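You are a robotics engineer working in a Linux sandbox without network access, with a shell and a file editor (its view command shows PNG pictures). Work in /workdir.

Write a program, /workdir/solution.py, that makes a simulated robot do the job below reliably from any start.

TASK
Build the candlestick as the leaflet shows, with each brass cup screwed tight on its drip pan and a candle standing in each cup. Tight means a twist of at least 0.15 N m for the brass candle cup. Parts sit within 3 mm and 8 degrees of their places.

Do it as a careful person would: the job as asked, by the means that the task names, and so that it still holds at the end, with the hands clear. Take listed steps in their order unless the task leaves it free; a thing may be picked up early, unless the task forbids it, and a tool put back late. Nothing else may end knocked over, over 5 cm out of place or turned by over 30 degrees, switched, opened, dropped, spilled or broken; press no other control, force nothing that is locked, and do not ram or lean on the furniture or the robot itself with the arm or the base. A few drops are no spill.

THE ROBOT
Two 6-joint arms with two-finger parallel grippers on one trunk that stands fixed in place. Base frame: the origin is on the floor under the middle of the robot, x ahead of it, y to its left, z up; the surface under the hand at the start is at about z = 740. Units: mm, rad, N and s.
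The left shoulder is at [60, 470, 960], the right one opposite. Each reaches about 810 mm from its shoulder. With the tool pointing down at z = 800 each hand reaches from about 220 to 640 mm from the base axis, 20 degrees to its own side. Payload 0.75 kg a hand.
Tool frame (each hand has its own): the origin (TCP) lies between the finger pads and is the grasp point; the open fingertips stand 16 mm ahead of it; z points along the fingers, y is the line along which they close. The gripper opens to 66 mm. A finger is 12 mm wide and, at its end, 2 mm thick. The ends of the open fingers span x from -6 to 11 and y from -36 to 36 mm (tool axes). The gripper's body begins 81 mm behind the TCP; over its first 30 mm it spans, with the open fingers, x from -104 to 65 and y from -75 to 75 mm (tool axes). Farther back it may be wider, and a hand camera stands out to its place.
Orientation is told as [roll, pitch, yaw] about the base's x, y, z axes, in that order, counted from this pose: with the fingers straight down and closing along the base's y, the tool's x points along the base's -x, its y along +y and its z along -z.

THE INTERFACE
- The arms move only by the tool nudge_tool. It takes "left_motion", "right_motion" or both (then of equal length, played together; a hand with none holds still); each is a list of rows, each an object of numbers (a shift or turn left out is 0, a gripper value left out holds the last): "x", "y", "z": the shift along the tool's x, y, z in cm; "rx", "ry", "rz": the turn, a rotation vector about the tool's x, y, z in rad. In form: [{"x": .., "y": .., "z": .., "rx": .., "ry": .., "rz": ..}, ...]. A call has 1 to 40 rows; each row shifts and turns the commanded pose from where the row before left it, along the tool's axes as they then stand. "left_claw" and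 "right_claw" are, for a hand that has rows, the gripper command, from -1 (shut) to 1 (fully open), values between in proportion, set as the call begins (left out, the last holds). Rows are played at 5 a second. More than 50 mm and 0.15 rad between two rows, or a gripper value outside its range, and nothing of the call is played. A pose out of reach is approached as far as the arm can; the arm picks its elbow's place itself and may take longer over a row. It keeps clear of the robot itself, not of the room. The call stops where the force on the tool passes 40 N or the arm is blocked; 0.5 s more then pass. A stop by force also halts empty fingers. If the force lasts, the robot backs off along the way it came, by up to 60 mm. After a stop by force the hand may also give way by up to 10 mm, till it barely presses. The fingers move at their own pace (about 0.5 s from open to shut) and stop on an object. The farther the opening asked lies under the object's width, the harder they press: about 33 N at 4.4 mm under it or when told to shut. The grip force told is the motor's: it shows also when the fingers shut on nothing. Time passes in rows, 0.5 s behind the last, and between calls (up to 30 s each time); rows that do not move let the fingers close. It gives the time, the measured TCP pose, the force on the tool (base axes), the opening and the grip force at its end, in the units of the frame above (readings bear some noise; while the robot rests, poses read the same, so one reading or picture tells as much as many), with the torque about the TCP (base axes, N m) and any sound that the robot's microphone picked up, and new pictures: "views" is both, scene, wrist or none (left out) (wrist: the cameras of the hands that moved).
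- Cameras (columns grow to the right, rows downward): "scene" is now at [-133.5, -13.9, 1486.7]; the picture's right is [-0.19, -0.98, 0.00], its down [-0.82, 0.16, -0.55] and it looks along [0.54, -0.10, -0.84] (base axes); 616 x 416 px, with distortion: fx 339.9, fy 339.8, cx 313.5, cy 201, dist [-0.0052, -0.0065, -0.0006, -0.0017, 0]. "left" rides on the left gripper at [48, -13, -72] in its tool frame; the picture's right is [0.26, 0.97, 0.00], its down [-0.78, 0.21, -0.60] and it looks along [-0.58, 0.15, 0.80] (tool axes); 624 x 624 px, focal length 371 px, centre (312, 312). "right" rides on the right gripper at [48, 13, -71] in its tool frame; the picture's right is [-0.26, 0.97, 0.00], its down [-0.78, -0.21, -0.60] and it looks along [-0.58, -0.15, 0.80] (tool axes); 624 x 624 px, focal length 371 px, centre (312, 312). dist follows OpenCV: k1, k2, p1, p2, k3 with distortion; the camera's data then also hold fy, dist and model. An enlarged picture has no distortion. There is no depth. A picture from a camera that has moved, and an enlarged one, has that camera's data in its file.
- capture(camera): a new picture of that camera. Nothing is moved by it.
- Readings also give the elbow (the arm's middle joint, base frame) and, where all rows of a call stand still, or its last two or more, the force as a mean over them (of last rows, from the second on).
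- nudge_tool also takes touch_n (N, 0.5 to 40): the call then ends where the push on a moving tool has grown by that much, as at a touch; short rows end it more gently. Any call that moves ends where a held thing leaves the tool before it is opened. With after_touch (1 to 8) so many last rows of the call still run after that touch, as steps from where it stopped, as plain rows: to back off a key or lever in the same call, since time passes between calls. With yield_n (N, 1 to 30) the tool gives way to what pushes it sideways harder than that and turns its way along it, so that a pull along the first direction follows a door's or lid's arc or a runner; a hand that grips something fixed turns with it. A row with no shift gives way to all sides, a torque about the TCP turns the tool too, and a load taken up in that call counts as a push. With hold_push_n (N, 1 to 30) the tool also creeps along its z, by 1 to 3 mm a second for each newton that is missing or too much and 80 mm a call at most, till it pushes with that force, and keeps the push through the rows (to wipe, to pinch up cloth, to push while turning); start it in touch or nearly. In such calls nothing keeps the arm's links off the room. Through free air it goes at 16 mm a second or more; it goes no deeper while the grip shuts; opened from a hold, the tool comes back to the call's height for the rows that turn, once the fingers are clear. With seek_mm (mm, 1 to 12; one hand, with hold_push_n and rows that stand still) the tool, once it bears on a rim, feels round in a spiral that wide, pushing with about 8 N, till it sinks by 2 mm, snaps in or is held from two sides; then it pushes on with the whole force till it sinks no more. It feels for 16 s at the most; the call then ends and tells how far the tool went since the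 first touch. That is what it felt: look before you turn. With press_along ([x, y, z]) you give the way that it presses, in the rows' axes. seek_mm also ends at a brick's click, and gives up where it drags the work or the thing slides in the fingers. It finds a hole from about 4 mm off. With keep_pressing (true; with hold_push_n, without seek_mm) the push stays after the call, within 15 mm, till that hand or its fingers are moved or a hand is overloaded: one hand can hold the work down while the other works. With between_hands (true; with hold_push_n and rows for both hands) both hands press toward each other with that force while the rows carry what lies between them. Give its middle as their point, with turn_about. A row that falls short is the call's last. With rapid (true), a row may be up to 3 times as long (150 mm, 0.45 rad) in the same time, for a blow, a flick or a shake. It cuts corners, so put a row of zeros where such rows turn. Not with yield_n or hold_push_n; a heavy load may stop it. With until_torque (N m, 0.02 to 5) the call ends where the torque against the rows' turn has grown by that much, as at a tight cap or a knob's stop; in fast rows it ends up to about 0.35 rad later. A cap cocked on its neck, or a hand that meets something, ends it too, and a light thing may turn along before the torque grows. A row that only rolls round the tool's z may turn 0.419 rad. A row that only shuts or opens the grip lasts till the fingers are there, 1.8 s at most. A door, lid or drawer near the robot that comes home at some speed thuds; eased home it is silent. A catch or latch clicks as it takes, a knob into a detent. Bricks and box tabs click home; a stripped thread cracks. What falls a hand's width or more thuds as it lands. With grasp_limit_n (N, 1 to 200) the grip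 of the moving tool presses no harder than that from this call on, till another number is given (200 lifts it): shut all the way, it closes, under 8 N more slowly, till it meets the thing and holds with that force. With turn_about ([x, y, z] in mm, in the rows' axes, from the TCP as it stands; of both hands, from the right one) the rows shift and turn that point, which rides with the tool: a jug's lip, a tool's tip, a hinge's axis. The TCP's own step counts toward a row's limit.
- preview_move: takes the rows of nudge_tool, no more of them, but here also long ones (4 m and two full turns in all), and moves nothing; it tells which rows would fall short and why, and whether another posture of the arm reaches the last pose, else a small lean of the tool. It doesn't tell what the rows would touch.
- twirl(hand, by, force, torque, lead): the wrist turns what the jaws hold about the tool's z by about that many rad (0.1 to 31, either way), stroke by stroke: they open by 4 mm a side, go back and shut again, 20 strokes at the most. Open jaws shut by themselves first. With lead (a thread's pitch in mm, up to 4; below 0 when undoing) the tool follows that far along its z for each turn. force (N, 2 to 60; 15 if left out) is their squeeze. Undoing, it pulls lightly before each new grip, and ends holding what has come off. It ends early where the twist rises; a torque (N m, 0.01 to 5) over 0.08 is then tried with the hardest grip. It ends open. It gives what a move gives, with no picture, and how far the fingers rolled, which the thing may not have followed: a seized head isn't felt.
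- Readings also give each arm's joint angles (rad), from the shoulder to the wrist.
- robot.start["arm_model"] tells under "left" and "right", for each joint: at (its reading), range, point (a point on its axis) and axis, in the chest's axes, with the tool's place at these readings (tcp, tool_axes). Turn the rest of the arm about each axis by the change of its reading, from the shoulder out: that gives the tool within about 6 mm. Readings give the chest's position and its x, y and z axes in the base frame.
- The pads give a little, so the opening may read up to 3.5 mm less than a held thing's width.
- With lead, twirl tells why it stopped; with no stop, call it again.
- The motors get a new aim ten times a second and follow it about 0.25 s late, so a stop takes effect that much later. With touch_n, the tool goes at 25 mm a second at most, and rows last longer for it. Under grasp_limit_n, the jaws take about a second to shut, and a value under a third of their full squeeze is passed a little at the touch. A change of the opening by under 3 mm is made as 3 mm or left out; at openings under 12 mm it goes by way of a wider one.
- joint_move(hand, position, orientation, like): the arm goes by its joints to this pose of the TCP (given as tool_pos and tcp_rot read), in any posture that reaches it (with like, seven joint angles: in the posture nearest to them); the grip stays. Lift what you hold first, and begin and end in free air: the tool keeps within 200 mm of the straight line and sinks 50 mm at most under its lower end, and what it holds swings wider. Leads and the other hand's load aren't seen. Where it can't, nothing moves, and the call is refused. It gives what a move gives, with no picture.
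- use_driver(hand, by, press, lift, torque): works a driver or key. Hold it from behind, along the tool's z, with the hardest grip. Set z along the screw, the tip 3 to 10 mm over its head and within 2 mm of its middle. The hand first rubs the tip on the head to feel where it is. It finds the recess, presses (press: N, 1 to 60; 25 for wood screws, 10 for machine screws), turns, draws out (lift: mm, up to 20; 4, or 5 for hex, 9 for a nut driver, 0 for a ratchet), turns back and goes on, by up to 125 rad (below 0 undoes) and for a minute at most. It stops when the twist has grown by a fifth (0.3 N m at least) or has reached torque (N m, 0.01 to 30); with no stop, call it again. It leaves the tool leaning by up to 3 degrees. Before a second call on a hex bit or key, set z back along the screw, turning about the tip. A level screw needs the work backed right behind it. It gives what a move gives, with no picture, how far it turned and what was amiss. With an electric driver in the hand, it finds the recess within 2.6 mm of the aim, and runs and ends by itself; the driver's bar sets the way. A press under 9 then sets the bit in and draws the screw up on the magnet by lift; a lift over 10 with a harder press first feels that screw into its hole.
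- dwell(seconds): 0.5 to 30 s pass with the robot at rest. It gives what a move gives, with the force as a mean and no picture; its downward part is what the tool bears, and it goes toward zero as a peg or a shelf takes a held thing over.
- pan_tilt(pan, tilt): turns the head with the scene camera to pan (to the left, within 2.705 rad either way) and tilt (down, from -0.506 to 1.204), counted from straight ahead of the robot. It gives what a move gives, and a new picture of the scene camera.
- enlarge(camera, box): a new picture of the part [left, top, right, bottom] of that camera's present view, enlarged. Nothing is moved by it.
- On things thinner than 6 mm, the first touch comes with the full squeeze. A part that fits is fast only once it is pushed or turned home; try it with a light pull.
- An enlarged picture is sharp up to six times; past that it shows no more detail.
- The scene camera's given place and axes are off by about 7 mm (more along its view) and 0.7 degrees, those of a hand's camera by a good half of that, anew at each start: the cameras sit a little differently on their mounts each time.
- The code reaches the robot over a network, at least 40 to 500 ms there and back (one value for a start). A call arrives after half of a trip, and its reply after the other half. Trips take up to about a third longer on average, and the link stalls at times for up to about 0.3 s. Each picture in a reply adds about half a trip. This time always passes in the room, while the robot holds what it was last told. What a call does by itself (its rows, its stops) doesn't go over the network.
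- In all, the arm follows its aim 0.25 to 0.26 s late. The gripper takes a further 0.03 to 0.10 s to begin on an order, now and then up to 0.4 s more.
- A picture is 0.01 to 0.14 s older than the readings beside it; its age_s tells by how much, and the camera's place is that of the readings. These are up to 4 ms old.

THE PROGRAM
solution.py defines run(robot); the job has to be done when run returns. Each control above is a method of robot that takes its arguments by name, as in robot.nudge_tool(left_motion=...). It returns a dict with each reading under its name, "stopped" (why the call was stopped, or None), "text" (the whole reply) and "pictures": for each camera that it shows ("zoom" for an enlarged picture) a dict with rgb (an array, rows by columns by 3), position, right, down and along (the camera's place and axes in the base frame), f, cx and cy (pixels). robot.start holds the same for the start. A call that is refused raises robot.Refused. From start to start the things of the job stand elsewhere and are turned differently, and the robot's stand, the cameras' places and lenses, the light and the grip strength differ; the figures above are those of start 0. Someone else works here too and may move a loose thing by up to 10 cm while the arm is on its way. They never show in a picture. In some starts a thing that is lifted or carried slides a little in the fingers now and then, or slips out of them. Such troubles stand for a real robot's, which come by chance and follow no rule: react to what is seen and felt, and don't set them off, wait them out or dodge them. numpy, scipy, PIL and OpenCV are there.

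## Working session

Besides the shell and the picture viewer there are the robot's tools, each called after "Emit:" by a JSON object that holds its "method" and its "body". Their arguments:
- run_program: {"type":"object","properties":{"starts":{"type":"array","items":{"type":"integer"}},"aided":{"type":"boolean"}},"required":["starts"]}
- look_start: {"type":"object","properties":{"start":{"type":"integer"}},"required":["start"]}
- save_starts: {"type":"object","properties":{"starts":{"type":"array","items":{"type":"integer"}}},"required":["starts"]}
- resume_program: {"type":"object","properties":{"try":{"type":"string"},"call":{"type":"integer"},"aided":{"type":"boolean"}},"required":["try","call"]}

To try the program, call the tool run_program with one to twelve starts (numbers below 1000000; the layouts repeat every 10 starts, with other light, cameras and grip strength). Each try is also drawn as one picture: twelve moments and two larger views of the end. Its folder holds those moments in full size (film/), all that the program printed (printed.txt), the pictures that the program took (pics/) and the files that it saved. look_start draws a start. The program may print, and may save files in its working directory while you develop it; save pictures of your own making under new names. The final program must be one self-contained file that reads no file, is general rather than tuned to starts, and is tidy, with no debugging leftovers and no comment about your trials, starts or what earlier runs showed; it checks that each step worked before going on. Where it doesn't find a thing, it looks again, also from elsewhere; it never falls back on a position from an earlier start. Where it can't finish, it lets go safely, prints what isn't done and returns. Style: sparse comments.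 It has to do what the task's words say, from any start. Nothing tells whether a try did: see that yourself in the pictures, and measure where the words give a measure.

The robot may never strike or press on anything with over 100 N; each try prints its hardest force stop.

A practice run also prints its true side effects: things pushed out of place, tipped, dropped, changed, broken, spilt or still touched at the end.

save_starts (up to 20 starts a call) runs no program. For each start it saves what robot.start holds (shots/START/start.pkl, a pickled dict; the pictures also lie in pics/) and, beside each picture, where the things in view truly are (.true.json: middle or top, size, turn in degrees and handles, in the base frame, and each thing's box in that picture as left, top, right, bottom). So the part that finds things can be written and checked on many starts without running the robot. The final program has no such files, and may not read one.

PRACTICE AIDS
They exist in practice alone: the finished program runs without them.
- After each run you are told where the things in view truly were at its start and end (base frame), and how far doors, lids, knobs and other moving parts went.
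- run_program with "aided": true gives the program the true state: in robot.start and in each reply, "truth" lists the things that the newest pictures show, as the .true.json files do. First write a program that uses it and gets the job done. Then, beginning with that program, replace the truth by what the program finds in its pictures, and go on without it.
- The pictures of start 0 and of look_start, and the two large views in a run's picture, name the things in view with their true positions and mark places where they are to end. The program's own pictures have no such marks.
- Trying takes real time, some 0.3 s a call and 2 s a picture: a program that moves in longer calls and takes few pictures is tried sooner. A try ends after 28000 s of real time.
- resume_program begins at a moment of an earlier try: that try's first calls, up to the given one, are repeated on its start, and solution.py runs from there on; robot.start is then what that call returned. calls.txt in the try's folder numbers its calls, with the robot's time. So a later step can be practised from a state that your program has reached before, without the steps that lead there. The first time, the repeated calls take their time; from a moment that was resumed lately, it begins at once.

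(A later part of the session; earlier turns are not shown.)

```bash
cd /workdir/dev; cat k_plan.py
```

```text
# ---------------------------------------------------------------- choosing the next move

class Move:
    """A part is taken with a grasp and set down at `goal`, or fitted into `slot`, turned by `goal`."""

    def __init__(self, cost, hand=None, part=None, grasp=None, goal=None, slot=None):
        self.cost, self.hand, self.part, self.grasp, self.goal, self.slot = cost, hand, part, grasp, goal, slot

    def __bool__(self):
        return bool(np.isfinite(self.cost))

    def __lt__(self, other):
        return self.cost < other.cost


NO_MOVE = Move(np.inf)


def reach_of(hand, X):
    return np.linalg.norm(np.asarray(X)[..., :2] - SHOULDER[hand.name][:2], axis=-1)


def placed(T, X):
    """The points X for each of the frames T."""
    return T[:, None, :3, 3] + np.atleast_2d(X)[:, :3] @ T[:, :3, :3].transpose(0, 2, 1)


class Planner(Skills):
    def __init__(self, robot):
        super().__init__(robot)
        self.site, self.reserved, self.unrest = None, {}, 0.0
        self.random = np.random.default_rng(0)

    def loose(self, *kinds):
        return [p for kind in kinds or (LONG, SHORT, CANDLE, BALL, SPACER, PAN, CUP) for p in self.of_kind(kind) if p.known and not p.mounted]

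    def pick_costs(self, hand, part, grasps, spheres=None):
        G, spheres = part.T @ grasps.G, self.obstacles(part) if spheres is None else spheres
        cost = rate(hand, G, grasps, spheres, hover_over(part.kind, G, part.T), lifting=False)
        slide = overload(hand, G, grasps) * np.isfinite(cost)
        if slide.any():
            way, free = slideway(hand, part, spheres)
            slid = frames(G[:, :3, 3] + np.minimum(slide, free)[:, None] * way, G[:, :3, :3])
            cost = np.where(slide > 0, np.maximum(cost, rate(hand, slid, grasps, spheres, 30 * UP, wanted=slide > 0)) + 0.7 + slide / 50, cost)
        return cost + self.unrest * self.random.random(len(cost))

    # -- where the candlestick is to stand

    def planned_spheres(self, site, kind):
        """The candlestick as it will be by the time that the last part of this kind is fetched."""
        last = max(i for i, slot in enumerate(self.slots) if slot.kind is kind) + (kind.count > 1)
        return np.vstack([spheres_at(slot.kind, slot.planned(site)) for slot in self.slots[:last]])

    def track_gap(self, kind, T, site):
        """By how much parts at the frames T keep out of the way of the foot and of the growing candlestick."""
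        X, margin = placed(T, kind.spheres), kind.spheres[:, 3] + (26 if kind is CANDLE else 12)
        built = self.planned_spheres(site, kind)
        way = built[built[:, 2] - built[:, 3] < TABLE + kind.height + 45][::2]
        if not self.slots[0].done:
            way = np.vstack([way, balls(np.linspace(self.foot.T[:3, 3], site[:3, 3], 12), 64)])
        return (flat_gaps(X, way).min(2) - margin).min(1)

    def way_gap(self, kind, T, site):
        """The same, with room for the hand that fetches them."""
        built = self.planned_spheres(site, kind)
        grip = apply(resting(kind, UPRIGHT), UP * (kind.grip[0] + kind.grip[1]))[2]
        access = np.where(built[:, 2] + built[:, 3] > grip + 62, 78, 30 + kind.grip[2] / 2)
        return np.minimum(self.track_gap(kind, T, site), (flat_gaps(placed(T, kind.shape.middle)[:, 0], built) - access).min(1))

    def screwers(self, site):
        """For each cup's place, the hands that can stand upright over it."""
        able = {}
        for slot in self.slots:
            if slot.kind is CUP:
                X = apply(slot.planned(site), UP * (slot.entry + 30.5 + 24))
                G = [frame(X, rot_z(heading(X - SHOULDER[hand.name])) @ DOWNWARD) for hand in self.hands]
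                able[slot] = [hand for hand, T in zip(self.hands, G) if hand.solve(T)[2] > (0.25 if self.slots[0].done else 0.38)]
        return able

    def sites(self):
        """Places and turns for the foot from which every stud is within a hand's reach, the likeliest first."""
        cups = np.array([p.middle for p in self.loose(CUP)]).reshape(-1, 3)
        nearer = [(reach_of(hand, cups) < reach_of(other, cups) + 40).sum() for hand, other in (self.hands, self.hands[::-1])]
        rated = []
        for x, y, turn in grid(range(300, 406, 15), range(-125, 151, 25), np.radians(range(-90, 90, 15))):
            site = frame((x, y, TABLE), rot_z(heading(self.foot.T[:3, 0]) + turn))
            studs = np.array([slot.planned(site)[:3, 3] for slot in self.slots if slot.kind is CUP])
            able = list(self.screwers(site).values())
            if all(able) and studs[:, 0].min() > 240 and self.ground.carries(site[:3, 3], 72):
                strain = sum((np.maximum(reach_of(hand, studs) - 560, 0) ** 2).sum() for hand in self.hands) / 120 ** 2
                handed = sum(max(able.count([hand]) - n, 0) for hand, n in zip(self.hands, nearer))
                blocking = sum(self.way_gap(p.kind, p.T[None], site)[0] < 0 for p in self.loose() if p.kind is not CUP)
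                if gap(self.planned_spheres(site, CANDLE), self.obstacles(self.foot, *self.loose())) > 15:
                    rated.append((strain + 1.2 * handed + blocking + (wrap(turn, np.pi / 2) / 0.6) ** 2, site))
        kept = []
        for _, site in sorted(rated, key=lambda r: r[0]):
            if all(norm((site - K)[:2, 3]) > 40 or abs(wrap(heading(site[:3, 0]) - heading(K[:3, 0]), np.pi)) > 0.5 for K in kept):
                kept.append(site)
        return kept

    def choose_site(self):
        """Takes the site for which the whole job comes out cheapest on paper."""
        best, hits = (np.inf, None), 0
        for site in self.sites()[:24]:
            if hits < 5 and self.drags(site, self.obstacles(self.foot, *self.loose())):
                cost = self.rehearse(site, min(best[0] + 12, 400))
                best, hits = min(best, (cost, site), key=lambda b: b[0]), hits + np.isfinite(cost)
        if best[1] is None:
            raise Trouble("no place is found for the foot from which the job can be done")
        self.site, self.reserved = best[1], {}

    def rehearse(self, site, budget=400.0, standing=False):
        """The cost of the rest of the job, with the moves made only on paper."""
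        saved = [(thing, dict(vars(thing))) for thing in self.parts + self.slots + [self]]
        self.site, self.reserved, total, moved = site, {}, 0.0, []
        self.slots[0].done |= standing
        try:
            while not all(slot.done for slot in self.slots):
                move = self.plan()
                total += move.cost + 3
                moved.append(move.part)
                if total + 3 * sum(not slot.done for slot in self.slots[1:]) > budget or moved.count(move.part) > 5:
                    return np.inf
                part, slot = move.part, move.slot
                if part is self.foot:
                    part.local, slot.done = site, True
                elif slot:
                    part.parent, part.local, part.mounted = slot.carrier.part, slot.local, True
                    slot.part, slot.done = part, True
                else:
                    part.local = rested(part.kind, move.goal)
            return total
        finally:
            for thing, state in saved:
                vars(thing).update(state)

    def drag_way(self, site):
        start = self.foot.T
        goal = site @ frame(R=rot_z(np.pi / 2 * np.round(heading(site[:3, :3].T @ start[:3, 0]) / (np.pi / 2))))
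        return np.array([blend(start, goal, s) for s in np.linspace(0, 1, 9)])

    def drags(self, site, spheres):
        """The ways of sliding the foot to the site, the best first."""
        grasps, way, moves = grasp_sets(FOOT, UPRIGHT)[0], self.drag_way(site), []
        for hand in self.hands:
            G = way[:, None] @ grasps.G
            q = hand.solve(G)
            spare = leeway(q).min(0)
            cost = np.where((spare > 0.02) & (np.abs(np.diff(q, axis=0)).max((0, 2)) < 0.45), 0.1 / (spare + 0.03), np.inf)
            cost += (grasps.table[:, 2] / 60) ** 2 + self.unrest * self.random.random(len(cost))
            for step in (0, 8, 4, 2, 6):
                hover = hover_over(FOOT, G[step], way[step]) * (step in (0, 8))
                cost += 0.2 * rate(hand, G[step], grasps, spheres, hover, wanted=np.isfinite(cost))
            moves += [Move(cost[i], hand, self.foot, grasps[i], way, self.slots[0]) for i in np.flatnonzero(np.isfinite(cost))]
        return sorted(moves)

    # -- clearing the site, standing cups up, bringing parts nearer

    def hands_for(self, part):
        """The hands that may fit the part; a cup has to stand where its hand can take it upright."""
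        if part.kind is not CUP:
            return self.hands
        able = [hands for slot, hands in self.screwers(self.site).items() if slot.part is None]
        cups = sorted(self.loose(CUP), key=lambda p: -p.middle[1])
        for hand, order in zip(self.hands, (cups, cups[::-1])):
            if order.index(part) < able.count([hand]):
                return [hand]
        return [hand for hand in self.hands if any(hand in hands for hands in able)] or self.hands

    def lack(self, part, T, hands, reach):
        """What is still to be done about a part at the frames T before it can be fitted."""
        beyond = np.min([reach_of(hand, placed(T, part.kind.shape.middle)[:, 0]) for hand in hands], 0) - reach
        lack = np.maximum(3.0 * (self.way_gap(part.kind, T, self.site) < 0), np.where(beyond > 0, 3.5 + beyond / 100, 0))
        return np.where(T[:, 2, 2] < -0.7, 12.0, np.where(T[:, 2, 2] < 0.7, 8.0, lack))

    def spots(self, part, rest):
        """Free places on the table, and how crowded each is."""
        kind, spheres = part.kind, self.obstacles(part)
        kept_free = [S for p, (T, S) in self.reserved.items() if p is not part and norm(p.T - T) < 15]
        X = grid(np.arange(235, 680, 18), np.arange(-430, 440, 18), [TABLE])
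        X = X[self.ground.carries(X, 34) & (cKDTree(spheres[:, :2]).query(X[:, :2])[0] > 38)
              & (np.min([reach_of(h, X) for h in self.hands], 0) > 230) & (np.linalg.norm((X - part.middle)[:, :2], axis=1) > 25 * (rest == rest_of(part.T) == UPRIGHT))]
        yaws = np.arange(0, np.pi, np.pi / 8) if kind.symmetry == 2 else np.arange(0, 2 * np.pi, np.pi / 4) if rest == LYING else [0]
        poses = np.array([resting(kind, rest, yaw=yaw) for yaw in yaws])
        X = X[::2 if len(yaws) > 1 else 1, None] * (1, 1, 0)
        T = frames(X + poses[:, :3, 3], poses[:, :3, :3]).reshape(-1, 4, 4)
        S = kind.spheres[::3] if len(kind.spheres) > 12 else kind.spheres
        points, tall = placed(T, S), spheres[:, 2] + spheres[:, 3] > TABLE + 50
        gaps = np.min([cKDTree(spheres[m, :2]).query(points[..., :2])[0] - extra for m, extra in ((~tall, 10), (tall, 18))], 0) - S[:, 3]
        ok = (gaps.min(1) > (14 if kind.symmetry == 2 else 22)) & self.ground.carries(points, 14).all(1)
        for room_needed in kept_free:
            ok &= (flat_gaps(points, room_needed).min(2) - S[:, 3]).min(1) > 0
        return T[ok], 2.5 * np.exp(-gaps.min(1)[ok] / 30) + 0.6 * ~self.ground.carries(T[ok, :3, 3], 65)

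    def relay(self, part, hands, reach, sets, forced=False):
        """The best move that leaves the part better placed on the table."""
        kind, rest_now, best = part.kind, rest_of(part.T), NO_MOVE
        picks = [(hand, grasps, self.pick_costs(hand, part, grasps)) for grasps in grasp_sets(kind, rest_now)[sets] for hand in self.hands]
        picks = [pick for pick in picks if np.isfinite(pick[2]).any()]
        spheres, now = self.obstacles(part), max(self.lack(part, part.T[None], hands, reach)[0], 7.0 * forced)
        for rest in {UPRIGHT: [UPRIGHT], LYING: [UPRIGHT, LYING], UPSIDE_DOWN: [LYING] * bool(kind.side)}[rest_now]:
            if best or not picks:
                break
            T, crowding = self.spots(part, rest)
            lack = self.lack(part, T, hands, reach)
            worth = np.where((lack < now - 0.4) | (rest == LYING), lack + crowding, np.inf) + np.linalg.norm(T[:, :3, 3] - part.T[:3, 3], axis=1) / 500
            worth += np.maximum(np.min([reach_of(hand, T[:, :3, 3]) for hand in hands], 0) - 520, 0) / 100
            if rest == LYING:
                worth += 3 * (self.track_gap(kind, T, self.site) < 0)
            for hand, grasps, first in picks:
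                families = grasps.families(2 * (kind.symmetry == 2))
                wanted = np.isin(families, families[first < first.min() + 1.5 + 3 * (len(families) < 700)])
                tried, hits = np.zeros((0, 4, 4)), 0
                for k in np.argsort(np.where(reach_of(hand, T[:, :3, 3]) < 730, worth, np.inf)):
                    if worth[k] + first.min() >= best.cost or hits > 5 or len(tried) > 90:
                        break
                    if (np.abs(tried - T[k]) * (60, 60, 60, 1)).max((1, 2), initial=0).min(initial=99) < 30:
                        continue
                    tried = np.concatenate([tried, T[k:k + 1]])
                    G = T[k] @ grasps.G
                    cost, i, j = best_pair(first, rate(hand, G, grasps, spheres, hover_over(kind, G, T[k]), wanted=wanted), families)
                    if rest == LYING and np.isfinite(cost):
                        cost += self.erecting_cost(kind, T[k], spheres, hands)
                    if np.isfinite(cost):
                        best, hits = min(best, Move(cost + worth[k], hand, part, grasps[i], G[j] @ inv(grasps.G[i]))), hits + 1
        return best

    def erecting_cost(self, kind, T, spheres, hands):
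        """How well a part that lies at T can be taken for standing it up."""
        grasps = grasp_sets(kind, LYING)[0]
        steep = np.abs(grasps.table[:, 1]) < 60
        return min(rate(h, T @ grasps.G, grasps, spheres, 45 * UP, wanted=steep).min() + 2 * (h not in hands) for h in self.hands)

    def shift(self, part, sets=slice(None)):
        return self.relay(part, self.hands_for(part), 570 if part.kind is CUP else 2000, sets, forced=True)

    def unblock(self, part, tries):
        """Moves a loose part that is in the way of one of the tries: (cost, hand, tool frames, opening)."""
        near, rated = [p for p in self.loose() if p is not part], []
        for cost, hand, G, opening in tries:
            blockers = [p for p in near if room(hand, hand.solve(G), opening, p.spheres).min() < 4]
            rated.append((cost + 3 * len(blockers), blockers, G))
        tried = set()
        for _, blockers, G in sorted(rated, key=lambda r: r[0]):
            self.reserved[part] = part.T, balls(placed(G, [(0, 0, 0), (0, 0, -90), (-70, 0, -120), (0, 0, -170)]).reshape(-1, 3), 85)
            for blocker in blockers if not tried.intersection(blockers) else ():
                move = self.shift(blocker, slice(1)) or self.shift(blocker, slice(1, None))
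                if move:
                    return move
                tried.add(blocker)
        self.reserved.pop(part, None)
        return NO_MOVE

    def free(self, part):
        """Moves a neighbour that keeps the hands from the part."""
        tries, fixed = [], self.obstacles(*self.loose())
        for extra, grasps in enumerate(grasp_sets(part.kind, rest_of(part.T))):
            for hand in self.hands:
                cost = self.pick_costs(hand, part, grasps, fixed)
                for i in np.argsort(cost)[:min(12, np.isfinite(cost).sum())]:
                    G = part.T @ grasps.G[i]
                    slide = overload(hand, G, grasps) * unit((SHOULDER[hand.name] - part.middle) * (1, 1, 0))
                    way = np.array([G, shifted(G, hover_over(part.kind, G, part.T)), shifted(G, 1.2 * slide)])
                    tries.append((cost[i] + 2 * extra, hand, way, grasps.opening))
        return self.unblock(part, tries)

    def improve(self, wants, forced=False):
        """A move for the first of the wants (part, hands, reach) that can be met, by the plainest means."""
        for sets in (slice(1), slice(1, None), None):
            for part, hands, reach in wants:
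                move = self.relay(part, hands, reach, sets, forced) if sets else self.free(part)
                if move:
                    return move
        return NO_MOVE

    def tidy(self):
        """A move towards a clear site with all cups upright, and then the foot's own move."""
        wants = [(p, self.hands_for(p), 570 if p.kind is CUP else 2000) for p in self.loose()]
        wants = [want for want in wants if self.lack(want[0], want[0].T[None], *want[1:])[0] > 0]
        move = self.improve(sorted(wants, key=lambda w: (w[0].kind is CUP) * (1000 * rest_of(w[0].T) + w[0].middle[0])))
        if move or any(self.track_gap(p.kind, p.T[None], self.site)[0] < -5 for p, _, _ in wants):
            return move
        return min(self.drags(self.site, self.obstacles(self.foot)), default=NO_MOVE) or self.unblock(self.foot, [
            (m.cost, m.hand, m.goal[::2] @ m.grasp.G, m.grasp.opening) for m in self.drags(self.site, self.obstacles(self.foot, *self.loose()))[:12]])

    # -- building

    def place_costs(self, hand, slot, grasps, spheres, between):
        lift = {BALL: 36, LONG: 8}.get(slot.kind, 0)
        return rate(hand, slot.T @ frame(UP * lift) @ grasps.G, grasps, spheres, UP * (slot.entry + 24 - lift), between,
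                    np.abs(grasps.table[:, 1]) < (1 if slot.kind is CUP else 46))

    def suited(self, slot):
        """The loose parts for a place; where either hand will do, cups that one hand needs elsewhere are kept back."""
        parts = self.loose(slot.kind)
        either = slot.kind is CUP and len(self.screwers(self.site)[slot]) > 1
        return [p for p in parts if not either or len(self.hands_for(p)) > 1] or parts

    def fitting(self, slots):
        """A move that fills one of these places, or that helps towards it."""
        kind, best, least, able = slots[0].kind, NO_MOVE, np.inf, []
        grasps, suited = grasp_sets(kind, UPRIGHT)[0], {slot: self.suited(slot) for slot in slots}
        parts = [p for p in self.loose(kind) if any(p in some for some in suited.values())]
        picks = [(hand, p, self.pick_costs(hand, p, grasps)) for p in parts if rest_of(p.T) == UPRIGHT for hand in self.hands_for(p)]
        for slot in slots:
            costs = {hand: self.place_costs(hand, slot, grasps, *self.around(slot.T)) for hand in self.hands}
            costs = {hand: cost for hand, cost in costs.items() if np.isfinite(cost).any()}
            able += list(costs)
            for hand, part, first in (pick for pick in picks if pick[0] in costs and pick[1] in suited[slot]):
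                cost, i, j = best_pair(first, costs[hand], grasps.families(kind.symmetry))
                order = slot.T[2, 3] / 12 - reach_of(hand, slot.T[:3, 3]) / 40 + 10 * len(costs) * (kind is CUP) + 0.3 * (hand.name in self.parked)
                if cost + order < least:
                    on_axis = frame(hand.flange.local[:3, 3] * (1, 1, 0) * (kind is CUP))
                    best = Move(cost, hand, part, grasps[i]._replace(G=grasps.G[i] @ on_axis), (grasps.G[j] @ inv(grasps.G[i]))[:3, :3], slot)
                    least = cost + order
        if best:
            return best
        wants = [(p, [hand for hand in self.hands_for(p) if hand in able], 540) for p in parts]
        wants = [want for want in wants if want[1]]
        return self.improve(wants) or self.improve(wants, forced=True) or self.clear_slot(slots, grasps)

    def clear_slot(self, slots, grasps):
        """Moves a loose part that keeps the hands from the candlestick."""
        tries = []
        for slot in slots:
            for hand in self.hands:
                cost = self.place_costs(hand, slot, grasps, *self.around(slot.T, *self.loose()))
                tries += [(cost[i], hand, slot.T @ grasps.G[i:i + 1], grasps.opening) for i in np.argsort(cost)[:min(8, np.isfinite(cost).sum())]]
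        return self.unblock(self.foot, tries)

    def plan(self):
        open_slots = [slot for slot in self.slots if not slot.done]
        like = [slot for slot in open_slots if slot.kind is open_slots[0].kind]
        if like[0].kind is FOOT:
            return self.tidy()
        return self.fitting([slot for slot in like if slot is not self.top_cup] or like)
```

```bash
cd /workdir/dev; cat l_job.py z_dev.py
```

```text
# ---------------------------------------------------------------- the job

class Job(Planner):
    def __init__(self, robot):
        super().__init__(robot)
        self.inspected, self.dragged, self.squarings, self.square = set(), 0, 0, False

    def begin(self):
        for hand in self.hands:
            lifted = hand.line(hand.q, raised(hand, hand.T, 1050))
            hand.follow(np.vstack([lifted, hand.solve(self.parking(hand))]))
            self.parked.add(hand.name)
        self.map_table()
        for hand in self.hands:
            self.calibrate(hand)

    def calibrate(self, hand):
        side, checks = np.sign(SHOULDER[hand.name][1]), 0
        for x, y, turn, lean in ((400, 130, 0.0, 0.0), (420, 280, 1.3, -0.35), (400, 200, -1.5, -0.4)):
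            X = np.array([x, side * y, 985.0])
            goal = frame(X, rot_z(heading(X - SHOULDER[hand.name]) + side * turn) @ rot_y(lean) @ DOWNWARD)
            self.travel(hand, raised(hand, goal, 985), 44, look=True)
            checks += self.check_fingers(hand, self.picture(hand))
            self.look(hand)
        if not checks:
            raise Trouble("the %s camera does not see its fingers" % hand.name)

    # -- finding what is lost

    def survey(self):
        """Checks the loose parts with the scene camera, and looks for the lost ones."""
        for hand in self.hands:
            self.park(hand)
        view, before, armed = self.overview(), self.foot.T, bool(self.slots[2].part)
        colours = Colours(view)
        if armed:
            self.find_candlestick(view, colours)
        for part in self.loose() + [self.foot] * (self.foot.known and not armed):
            fit = self.measure(view, self.scene, part, least=0.4)
            part.known = fit.points < 25 or fit.share > 0.25
        self.adopt(view, self.scene, True, colours=colours)
        if not armed:
            self.keep_turn(before)
        for slot in self.slots[-5:]:
            if slot.done and self.foot.known:
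                slot.done = self.measure(view, self.scene, slot.part, least=0.4).share > 0.25 or slot in self.inspected
        self.doubtful = False

    def peer(self, X, turn=0.0, hand=None):
        """Brings a hand's camera over the point; gives that hand."""
        hand = hand or min(self.hands, key=lambda h: reach_of(h, X))
        az = heading(X - SHOULDER[hand.name]) + turn
        above = frame(X * (1, 1, 0) - 80 * flat(az) + UP * TABLE, rot_z(az) @ DOWNWARD)
        self.travel(hand, raised(hand, above, 1010 if self.slots[-5].part else 960), 66, look=True)
        return hand

    def search(self):
        last = [p.middle for p in self.lost() if p.T[2, 3] > 0]
        self.survey()
        places = [(X, turn) for turn in (0, 1.2) for X in last] + [(self.foot.middle, turn) for turn in (-1.2, 1.2) if self.foot.known]
        places += [(X, 0) for X in grid((620, 460, 300), (-330, -110, 110, 330), [TABLE])]
        for wary in (True, False):
            for X, turn in places:
                if self.lost():
                    hand = self.peer(X, turn)
                    self.look(hand)
                    self.adopt(self.view, hand.camera, True, np.clip([X[:2] - 220, X[:2] + 220], *BENCH), wary=wary)
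        if self.lost():
            self.missed.clear()
            self.unrest += 3
            raise Trouble("the %s is not found" % self.lost()[0].kind.name)
        if self.site is None:
            for hand in self.hands:
                self.park(hand)
            self.map_table()

    # -- working through the leaflet

    def foot_stands(self, hand):
        """Sees from above that the post is still where it was, before the hand comes down beside it."""
        expected = self.foot.middle
        if not self.look_for(self.peer(expected, hand=hand), self.foot):
            self.lose(self.foot, "is not where it was")
        return norm(self.foot.middle - expected) < 8

    def drag(self, hand, way):
        path = [hand.q]
        for T in way[1:]:
            path.extend(hand.line(path[-1], T @ inv(self.foot.local)))
        hand.follow(path, 0.3, free=False)
        for _ in range(3):
            miss = (way[-1] - self.foot.T)[:3, 3] * (1, 1, 0)
            if norm(miss) > 4:
                hand.step(hand.posture(shifted(hand.T, miss), hand.q) - hand.q)
        self.dragged += 1
        self.leave(hand)

    def check_site(self):
        """Decides whether the foot stays where it stands, and else where it is to go."""
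        foot_slot = self.slots[0]
        if self.slots[1].part:
            self.site = self.foot.T
        elif self.site is None or foot_slot.done and norm((self.foot.T - self.site)[:2, 3]) > 15:
            foot_slot.done = False
            self.choose_site()
        elif not foot_slot.done and self.dragged:
            self.keep_turn(self.site)
            able = all(self.screwers(self.foot.T).values())
            if able and (self.dragged > 2 or self.rehearse(self.foot.T, standing=True) < np.inf):
                self.site, foot_slot.done = self.foot.T, True
            elif norm((self.foot.T - self.site)[:2, 3]) < 10:
                self.choose_site()

    def inspect(self, slot):
        """Looks closely at a part that may not sit in its place, and finishes it or gives it up as loose."""
        part = slot.part
        self.inspected.add(slot)
        for turn in (0.0, 0.9, -0.9):
            part.loosen(variances(0.5, 0.5, 2, 0.02, 0.02, 0))
            hand = self.peer(part.middle, turn)
            if self.look(hand, part):
                break
        else:
            self.check_candlestick()
            self.lose(slot.unmount(), "is not on the candlestick")
        if part.kind is CUP and norm((inv(slot.local) @ part.local)[:2, 3]) < 2.5:
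            hand = min(self.screwers(self.foot.T)[slot] or self.hands, key=lambda h: reach_of(h, part.middle))
            over = apply(part.T, UP * (CUP.height + 32))
            self.travel(hand, frame(over, rot_z(heading(over - SHOULDER[hand.name])) @ DOWNWARD), 40)
            self.tighten(hand, slot)
        elif slot.seated():
            slot.done = True
        else:
            slot.unmount()

    def carry_out(self, move):
        hand, part, slot = move.hand, move.part, move.slot
        if part is self.foot and not self.foot_stands(hand) or not self.pick(hand, part, move.grasp):
            self.unrest += 0.3
            return
        if part is self.foot:
            self.drag(hand, move.goal)
        elif slot is None:
            self.set_down(hand, move.goal)
        else:
            try:
                (self.screw_on if part.kind is CUP else self.fit_on)(hand, slot, move.goal)
            finally:
                if not part.known and norm((part.T - slot.T)[:2, 3]) < 12:
                    slot.mount(part)
        self.unrest = 0.0

    def step(self):
        """Does the next piece of work; false when all is done."""
        for hand in self.hands:
            if self.unrest and hand.name not in self.parked:
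                self.recover(hand)
        if self.lost() or self.doubtful:
            self.search()
        for slot in self.slots[1:]:
            if slot.part and not slot.done:
                self.inspect(slot)
        if all(slot.done for slot in self.slots):
            self.survey()
            return not all(slot.done for slot in self.slots)
        self.ground.refresh(self.scene.T, np.vstack([NOTHING] + [p.spheres for p in self.loose()]))
        if next(slot for slot in self.slots if not slot.done) is self.top_cup and self.squarings < 4:
            if not self.square or max(abs(self.slots[k].skew()) for k in (2, 4)) > 0.02:
                self.squarings, self.square = self.squarings + 1, False
                self.square_arms()
                self.square, self.unrest = True, 0.0
                return True
        self.check_site()
        move = self.plan()
        if not move:
            self.site = self.site if self.slots[0].done else None
            self.doubtful = True
            raise Trouble("no way is found to go on")
        self.carry_out(move)
        return True

    def resting_place(self, hand):
        """A place for the held part that the hand reaches well: where it came from, or near to there."""
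        part, origin = hand.held, hand.origin
        places = self.spots(part, rest_of(origin))[0]
        if gap(spheres_at(part.kind, origin), self.obstacles(part)) > 0:
            places = np.concatenate([[origin], places])
        away = np.linalg.norm((places - origin)[:, :3, 3], axis=1)
        nearest = np.argsort(away)[:150]
        spins = turns(2, np.radians(ROUND[::2] if part.kind.symmetry != 2 else [0]))
        places = (places[nearest, None] @ frames(np.zeros(3), spins)).reshape(-1, 4, 4)
        cost = rate(hand, places @ inv(part.local), hand.grasp, self.obstacles(part), 30 * UP, lenience=1) + np.repeat(away[nearest], len(spins)) / 50
        return places[cost.argmin()] if np.isfinite(cost).any() else origin

    def recover(self, hand):
        """Frees a hand after a mishap; what it still holds goes back to the table."""
        if hand.held:
            hand.grip(0)
            self.feel_hold(hand)
        if hand.held and (hand.held is self.foot or norm((hand.held.T - hand.origin)[:3, 3]) < 9):
            hand.ease()
            self.leave(hand)
        self.retreat(hand)
        if hand.held:
            self.set_down(hand, self.resting_place(hand))

    def work(self):
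        for _ in range(130):
            try:
                if not self.step():
                    return
            except Trouble as trouble:
                print("Trying again: %s." % trouble)
                self.unrest += 1
                if self.unrest > 9:
                    raise

    def finish(self):
        """Sets down what is still held, takes the hands away and tells what is not done."""
        for hand in self.hands:
            for attempt in range(4 * (hand.name not in self.parked and self.ground is not None)):
                try:
                    if hand.held and attempt > 1:
                        hand.sink(np.zeros(3), hand.T[:3, 3] * (1, 1, 0) + UP * (TABLE + 18), 7)
                        self.let_go(hand)
                    self.recover(hand)
                    self.park(hand)
                    break
                except Exception as trouble:
                    print("While clearing the hands: %s." % trouble)
        missing = [slot.kind.name for slot in self.slots[1:] if not slot.done]
        print("Not done: %s." % ", ".join(missing) if missing else "The candlestick is built.")


def run(robot):
    job = Job(robot)
    try:
        job.begin()
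        job.work()
    except Exception as trouble:
        print("Stopping: %s." % trouble)
    job.finish()

# ================= DEV =================
import sys, os, time, pickle, traceback, builtins
sys.path.insert(0,'/workdir')
import devlib, resource
T0=time.time()
devlib.G=globals()
np.set_printoptions(suppress=True,linewidth=200,precision=1)
LOG=open('log.txt','w',buffering=1)
def print(*a): builtins.print(f'[{ROBOT.n} {ROBOT.t:.0f}]',*a,file=LOG)
class Proxy:
    def __init__(s,r): s.r=r; s.start=r.start; s.Refused=r.Refused; s.n=RESUME[1] if RESUME else 0; s.t=r.start.get('time_s',0); s.truth=r.start.get('truth',[])
    def __getattr__(s,name):
        f=getattr(s.r,name)
        def call(**k):
            r=f(**k); s.n+=1; s.t=r.get('time_s',s.t)
            if r.get('truth'): s.truth=r['truth']
            usual=('_mean force','_tool_pos','_tcp_rot','_ft_force','_wrist_torque','_gripper_width','_grip_force','_joint angles','_elbow','chest ','head pan','time_s','stops so far','joints allow a turn','picture','torque grew')
            extra=[l for l in r['text'].split('\n') if l and not any(u in l.split(':')[0] or u in('picture','torque grew') and u in l for u in usual)]
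            if extra and name not in('enlarge','capture','pan_tilt'): print('  TEXT',name,' | '.join(extra)[:500])
            return r
        return call
def truth_of(p):
    key={'foot':'candlestick foot','candle':'beeswax','cup':'cup','long arm':'long','short arm':'short'}.get(p.kind.name,p.kind.name)
    ts=[t for t in ROBOT.truth if key in t['name']]
    if not ts: return None
    t=min(ts,key=lambda t:norm(np.array(t['centre'])-p.middle))
    return t if norm(np.array(t['centre'])-p.middle)<45 else None
def overlay(job,hand,name):
    v=job.view; img=(255*(v.rgb/255.)**0.7).astype(np.uint8)
    for p,f in job.fits.items():
        line=Outline(v,[(p.kind.shape,f.T)]+overlapping(v,p.kind.shape,f.T,job.bodies(hand.camera,p)),1,5)
        for q in line.uv: cv2.circle(img,(int(q[0]*16),int(q[1]*16)),14,(0,255,0) if f.believed else (255,0,0),-1,cv2.LINE_AA,4)
    cv2.putText(img,name,(4,16),0,.6,(255,255,0),2); cv2.imwrite(f'o{name}.jpg',img[...,::-1])
def wrap_method(cls,name,after=None,before=None):
    f=getattr(cls,name)
    def g(self,*a,**k):
        if before: before(self,*a,**k)
        r=f(self,*a,**k)
        if after: after(self,r,*a,**k)
        return r
    setattr(cls,name,g)
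def before_look(job,hand,*sought):
    job.prior={p:inv(hand.T)@p.T for p in sought}
    pic=hand.reply.get('pictures',{}).get(hand.name)
    if KEEP and pic is not None:
        h,g=job.__dict__.pop('view',None),job.ground; job.ground=None; job.fits=None; w=job.wide; job.wide=None
        other=[(o,o.reply) for o in job.hands if o is not hand]
        for o,r in other: o.reply={k:v for k,v in r.items() if k!='pictures'}
        devlib.save((job,hand,sought),f'k{ROBOT.n}.pkl'); job.ground=g; job.wide=w
def after_look(job,r,hand,*sought):
    out=[]
    for p,f in job.fits.items():
        s=f"{p.kind.name[:3]}{f.share:.2f}{'' if f.believed else '!'}"
        if p in sought:
            d=untwist(inv(job.prior[p])@inv(hand.T)@p.T); R=p.T[:3,:3]; s+=f"/{f.count} d{R@d[:3]} r{np.degrees(R@d[3:])}"
            t=truth_of(p)
            if t and TRUTH: s+=f" e{p.middle-t['centre']}"+(f"y{np.degrees(wrap(heading(p.T[:3,0])-np.radians(t['yaw']),2*np.pi/p.kind.symmetry)):.0f}" if p.kind.symmetry else '')+(f"t{t['tilt']}" if t['tilt'] not in(0,90) else '')
        out.append(s)
    print('  look',hand.name[0],' '.join(out)); overlay(job,hand,str(ROBOT.n))
wrap_method(Eyes,'look',after_look,before_look)
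MOVES=open('moves.txt','w',buffering=1)
def before_follow(h,*a,**k): h.q0=h.q.copy(); h.side0=h.side.copy()
def after_follow(h,r,path,pace=1,opening=None,look=False,free=True):
    if free: builtins.print(HANDS.index(h.name),KINDS.index(h.held.kind) if h.held else -1,pace,*h.side0,*h.side,*np.r_[h.q0,h.q,backward(h.name,h.command),path[-1]].round(5),file=MOVES)
    if VERBOSE:
        d=untwist(inv(h.pose(np.array(path[-1])))@h.T); print('    mv',h.name[0],h.T[:3,3],'miss',h.T[:3,:3]@d[:3],'F',np.array(h.reply[h.name+'_ft_force']),'w',h.width,'' if free else 'contact')
wrap_method(Hand,'follow',after_follow,before_follow)
wrap_method(Hand,'grip',lambda h,r,*a,**k:print('  grip',a[0],'->',r,h.reply[h.name+'_grip_force']))
def before_sink(h,point,target,*a,**k): h.dbg=[target-apply(h.T,point)]; h.dbgp=(point,target)
STEPF=open('steps.txt','w',buffering=1)
def before_step(h,dq,**k): h.q0=h.q.copy(); h.side0=h.side.copy(); h.u0=backward(h.name,h.command)
def after_step(h,r,dq,**k):
    builtins.print(ROBOT.n,HANDS.index(h.name),KINDS.index(h.held.kind) if h.held else -1,*h.side0,*h.side,*np.r_[h.q0,h.q,h.u0,backward(h.name,h.command),dq].round(5),file=STEPF)
    if getattr(h,'dbgp',None): h.dbg.append(h.dbgp[1]-apply(h.T,h.dbgp[0]))
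def after_sink(h,r,*a,**k): print('  sink',r,' '.join('%.1f,%.1f,%.1f'%tuple(-m) for m in h.dbg),'Fz',h.reply[h.name+'_ft_force'][2]); h.dbgp=None
wrap_method(Hand,'sink',after_sink,before_sink); wrap_method(Hand,'step',after_step,before_step)
wrap_method(Skills,'pick',None,lambda j,h,p,g:print('PICK',h.name,p.kind.name,'rest',rest_of(p.T),p.middle,'open',g.opening,'tilt',round(np.degrees(np.arccos(np.clip(-(p.T@g.G)[2,2],-1,1)))),'q',h.solve(p.T@g.G)))
wrap_method(Hand,'roll',lambda h,r,a,*x,**k:print('  roll',round(a,2),'->',h.q[5].round(2),'M',round(h.felt_twist(),2),(h.reply['stopped'] or '')[:12]))
wrap_method(Skills,'screw_on',None,lambda j,h,s,sp:print('SCREW',s.T[:3,3]))
wrap_method(Skills,'set_down',None,lambda j,h,g:print('DOWN',g[:3,3],'rest',rest_of(g)))
wrap_method(Skills,'fit_on',None,lambda j,h,s,sp:print('FIT',s.kind.name,s.T[:3,3]))
wrap_method(Slot,'offset',lambda s,r,p:print('  offset',r))
wrap_method(Hand,'anchor',lambda h,r:print('  ANCHOR',r))
wrap_method(Skills,'settle',lambda j,r,h,s:print('  seated',(lambda e:(e[:3],np.degrees(e[3:])))(untwist(inv(s.local)@s.part.local))))
wrap_method(Job,'inspect',None,lambda j,s:print('INSPECT',s.kind.name,s.T[:3,3]))
wrap_method(Job,'recover',None,lambda j,h:print('RECOVER',h.name,h.held and h.held.kind.name))
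wrap_method(Job,'peer',None,lambda j,X,*a,**k:print('PEER',X,a))
wrap_method(Planner,'rehearse',lambda j,r,site,*a,**k:print('  rehearse',site[:2,3],round(np.degrees(heading(site[:3,0]))),round(r,0),f'cpu {time.process_time():.0f}'))
wrap_method(Eyes,'check_fingers',lambda j,r,h,v:print('  fingers',r,inv(h.camera.local)[:3,3]))
wrap_method(Job,'choose_site',lambda j,r:print('SITE',j.site[:2,3],round(np.degrees(heading(j.site[:3,0])))))
wrap_method(Job,'calibrate',lambda j,r,h:print('  bias',1000*h.linkage.bias[:6],h.linkage.bias[6:],'flange',h.flange.local[:3,3]))
wrap_method(Eyes,'adopt',lambda j,r,*a,**k:print('  adopt: unknown',[p.kind.name for p in j.parts if not p.known]))
def after_overview(job,v): cv2.imwrite(f's{ROBOT.n}.jpg',v.rgb[...,::-1]); pickle.dump((v.rgb,v.f,v.c,v.T),open(f's{ROBOT.n}.pkl','wb'))
wrap_method(Eyes,'overview',after_overview)
def true_yaws():
    t={x['name']:x for x in ROBOT.truth}; f=t.get('candlestick foot')
    if not f: return 'no foot'
    pans=[np.array(x['centre'])-f['centre'] for x in ROBOT.truth if 'pan' in x['name']]
    ends=lambda z:[p for p in pans if abs(p[2]-z)<4]
    fine=['%.1f'%wrap(np.degrees(heading(e[0]-e[1]))-f['yaw'],90) if len(e)==2 else '-' for e in (ends(2),ends(50))]
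    return f"foot {f['yaw']} {f['centre'][:2]} "+' '.join(n[:5]+'%.0f'%wrap(t[n]['yaw']-f['yaw'],90) for n in ('iron ball','long candle arm','brass spacer','short candle arm') if n in t)+' pans '+' '.join(fine)
wrap_method(Skills,'look_at_arm',lambda j,r,h,c:print('  ARM skews %.1f %.1f foot %.1f'%tuple(np.degrees([j.slots[2].skew(),j.slots[4].skew(),heading(j.foot.T[:3,0])])),j.foot.T[:2,3],'TRUE',true_yaws()))
wrap_method(Skills,'push',None,lambda j,h,c,s,**k:print('PUSH',h.name,c.carrier.kind.name,round(np.degrees(s),1)))
wrap_method(Skills,'square_arms',None,lambda j:print('SQUARE gaps',j.sweep_gap(1),j.sweep_gap(-1)))
class Enough(BaseException): pass
def checkpoint(job):
    job.view=job.fits=None
    for h in job.hands: h.reply={k:v for k,v in h.reply.items() if k!='pictures'}
    job.wide._layers=None; devlib.save(job,f'c{ROBOT.n}.pkl'); print('STEP',f'cpu {time.process_time():.0f} wall {time.time()-T0:.0f} rss {resource.getrusage(0).ru_maxrss//1024}')
    job.steps=getattr(job,'steps',0)+1
    if job.steps>STEPS: raise Enough()
wrap_method(Job,'step',None,checkpoint)
def run(robot):
    global ROBOT
    ROBOT=Proxy(robot); job=None
    try:
        try:
            if RESUME:
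                job=devlib.load(f'/workdir/runs/{RESUME[0]}/c{RESUME[1]}.pkl'); job.steps=0
                for h in job.hands: h.__dict__.setdefault('short',False)
                for k,v in dict(top_cup=job.slots[-6],squarings=0,square=False).items(): job.__dict__.setdefault(k,v)
            else:
                job=Job(ROBOT); job.begin()
            main(job)
        except Trouble as e: print('Stopping:',e)
        job.finish()
    except Enough: pass
    except BaseException:
        print(traceback.format_exc()[-1200:])
    builtins.print('calls',ROBOT.n,'cpu',round(time.process_time()),'undone',sum(not s.done for s in job.slots))
def main(job): job.work()
```

```bash
cd /workdir; ls runs | tail -15; ls runs/035*/ | head -20; cat dev/d_edges.py | head -130
```

```text
031_start28
031_start29
032_start29
033_start29
034_start29
035_start30
035_start31
035_start32
035_start33
035_start34
035_start35
035_start36
035_start37
035_start38
035_start39
runs/035_start30/:
c103.pkl
c112.pkl
c113.pkl
c122.pkl
c123.pkl
c141.pkl
c158.pkl
c176.pkl
c178.pkl
c188.pkl
c196.pkl
c197.pkl
c22.pkl
c242.pkl
c278.pkl
c317.pkl
c358.pkl
c38.pkl
c382.pkl

# ---------------------------------------------------------------- pictures and edge fitting

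class View:
    """A picture as brightness and yellowness, with the lens and the camera's frame."""

    def __init__(self, rgb, f, cx, cy, T):
        self.rgb, self.f, self.c, self.T = rgb, f, np.array([cx, cy]), T
        self.h, self.w = rgb.shape[:2]
        self._layers = None

    @classmethod
    def of(cls, pic):
        T = frame(pic["position"], np.stack([pic["right"], pic["down"], pic["along"]], 1))
        T[:3, :3] = Rotation.from_matrix(T[:3, :3]).as_matrix()
        return cls(np.ascontiguousarray(pic["rgb"][..., :3]), pic["f"], pic["cx"] - 0.5, pic["cy"] - 0.5, T)

    @classmethod
    def stitched(cls, pics, f):
        tiles = [cls.of(pic) for pic in pics]
        low = np.min([-v.c / v.f for v in tiles], 0)
        size = ((np.max([([v.w, v.h] - v.c) / v.f for v in tiles], 0) - low) * f).astype(int)
        rgb = np.zeros((size[1], size[0], 3), np.uint8)
        for v in tiles:
            M = np.c_[np.eye(2) * f / v.f, -f * (low + v.c / v.f)]
            cv2.warpAffine(v.rgb, M, tuple(size), rgb, cv2.INTER_LINEAR, cv2.BORDER_TRANSPARENT)
        return cls(rgb, f, *(-low * f), tiles[0].T)

    @property
    def layers(self):
        if self._layers is None:
            c = cv2.GaussianBlur(self.rgb.astype(np.float32), (0, 0), 0.7)
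            self._layers = cv2.transform(c, np.float32([[0.33, 0.42, 0.25], [0.6, 0.4, -1.0]]))
        return self._layers

    def pixel(self, P):
        return self.c + self.f * P[..., :2] / np.maximum(P[..., 2:], 5.0)

    def project(self, X):
        return self.pixel(apply(inv(self.T), X))

    def ray(self, uv):
        d = (np.asarray(uv, float) - self.c) / self.f
        return np.concatenate([d, np.ones(d.shape[:-1] + (1,))], -1) @ self.T[:3, :3].T

    def on_plane(self, uv, z):
        d = self.ray(uv)
        return self.T[:3, 3] + d * (z - self.T[2, 3]) / d[..., 2:]

    def inside(self, uv, rim=3):
        return (uv[..., 0] > rim) & (uv[..., 0] < self.w - 1 - rim) & (uv[..., 1] > rim) & (uv[..., 1] < self.h - 1 - rim)

    def silhouette(self, bodies, scale=1.0, corner=(0, 0), size=None):
        mask = np.zeros(size or (round(self.h * scale), round(self.w * scale)), np.uint8)
        for shape, T in bodies:
            P = apply(T, shape.V)
            uv = np.round(np.clip((self.pixel(P) + 0.5) * scale - 0.5 - corner, -9000, 9000) * 8).astype(np.int32)
            for a, b, stuff in shape.pieces:
                if P[a:b, 2].min() > 5 or stuff == BLACK:
                    cv2.fillConvexPoly(mask, cv2.convexHull(uv[a:b]), 1, cv2.LINE_8, 3)
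        return mask

    def sample(self, uv, image=None):
        uv = np.asarray(uv, np.float32)
        image = self.layers if image is None else image
        out = cv2.remap(image, uv.reshape(len(uv), -1, 2), None, cv2.INTER_LINEAR, borderMode=cv2.BORDER_REPLICATE)
        return out.reshape(uv.shape[:-1] + image.shape[2:])


class Outline:
    """Points on the visible edges of bodies (shape, frame in the camera); the first `count` bodies give points."""

    def __init__(self, view, bodies, count, step=5.0, margin=2.0):
        polygons, halves = [], {}
        for k, (shape, T) in enumerate(bodies):
            P = apply(T, shape.V)
            uv = view.pixel(P)
            first = len(polygons)
            for a, b, stuff in shape.pieces:
                ok = P[a:b, 2].min() > 5 or stuff == BLACK
                hull = a + cv2.convexHull(uv[a:b].astype(np.float32), returnPoints=False)[:, 0]
                polygons.append((k, hull, uv[hull], stuff, norm(P[a:b].mean(0)), -1, ok))
            eye = inv(T)[:3, 3]
            for a, b, piece, side, half, finest in shape.loops if k < count else ():
                middle = shape.V[a:b].mean(0)
                sight = eye - middle
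                if side * sight[2] > 0.25 * norm(sight) and polygons[first + piece][6] and view.f > finest * norm(sight):
                    loop = np.arange(a, b)
                    if cv2.contourArea(uv[loop].astype(np.float32), True) < 0:
                        loop = loop[::-1]
                    halves[len(polygons)] = half * (shape.V[loop] - middle) @ sight >= 0
                    polygons.append((k, loop, uv[loop], LINE, 0.0, first + piece, True))
        self.label = np.full((view.h, view.w), -1, np.int16)
        for i in sorted(range(len(polygons)), key=lambda i: -polygons[i][4]):
            if polygons[i][5] < 0 and polygons[i][6]:
                corners = np.round(np.clip(polygons[i][2], -9000, 9000) * 8).astype(np.int32)
                cv2.fillConvexPoly(self.label, corners, i, cv2.LINE_8, 3)
        rows = []
        for i, (k, index, uv, stuff, _, host, ok) in enumerate(polygons):
            if k >= count or not ok:
                continue
            side = np.roll(uv, -1, 0) - uv
            size = np.maximum(np.hypot(*side.T), 1e-6)
            arc = np.r_[0, np.cumsum(size)]
            s = np.arange(step / 2, min(arc[-1], 4000), step)
            j = np.searchsorted(arc, s) - 1
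            if i in halves:
                s, j = s[halves[i][j]], j[halves[i][j]]
            mix = (s - arc[j]) / size[j]
            rows.append(np.c_[uv[j] + side[j] * mix[:, None], side[j, 1] / size[j], -side[j, 0] / size[j],
                              index[j], np.roll(index, -1)[j], mix, np.full((len(s), 4), (k, stuff, i, host))])
        rows = np.vstack(rows) if rows else np.zeros((0, 11))
        rows = rows[view.inside(rows[:, :2], margin + 3)]
        stuffs = np.array([p[3] for p in polygons] + [-1])
        owners = np.array([p[0] for p in polygons] + [-1])

        def label_at(offset):
            at = np.round(rows[:, :2] + offset * rows[:, 2:4]).astype(int)
            return self.label[at[:, 1], at[:, 0]]

        inner, outer, rim = label_at(-1.5), label_at(margin), label_at(0.9)
        body, stuff, piece, host = rows[:, 7:].T.astype(int)
        shown = (owners[inner] == body) & (stuffs[inner] == stuff) & (label_at(0) >= 0)
        behind = np.array([p[4] for p in polygons] + [1e9])
        dark = np.isin(stuffs, (IRON, BLACK))
        clear = lambda j: (j < 0) | ((behind[j] > behind[piece]) & (stuffs[j] != stuff) & ~(dark[j] & dark[piece]))
        keep = np.where(host < 0, shown & clear(outer) & (clear(rim) | (rim == piece)), (inner == host) & (outer == host))
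        if bodies[0][0].stuff == IRON and len(rows):
            light, yellow = view.sample(rows[:, :2] - 2 * rows[:, 2:4]).T
            keep &= yellow < 0.55 * (light + 10)
```

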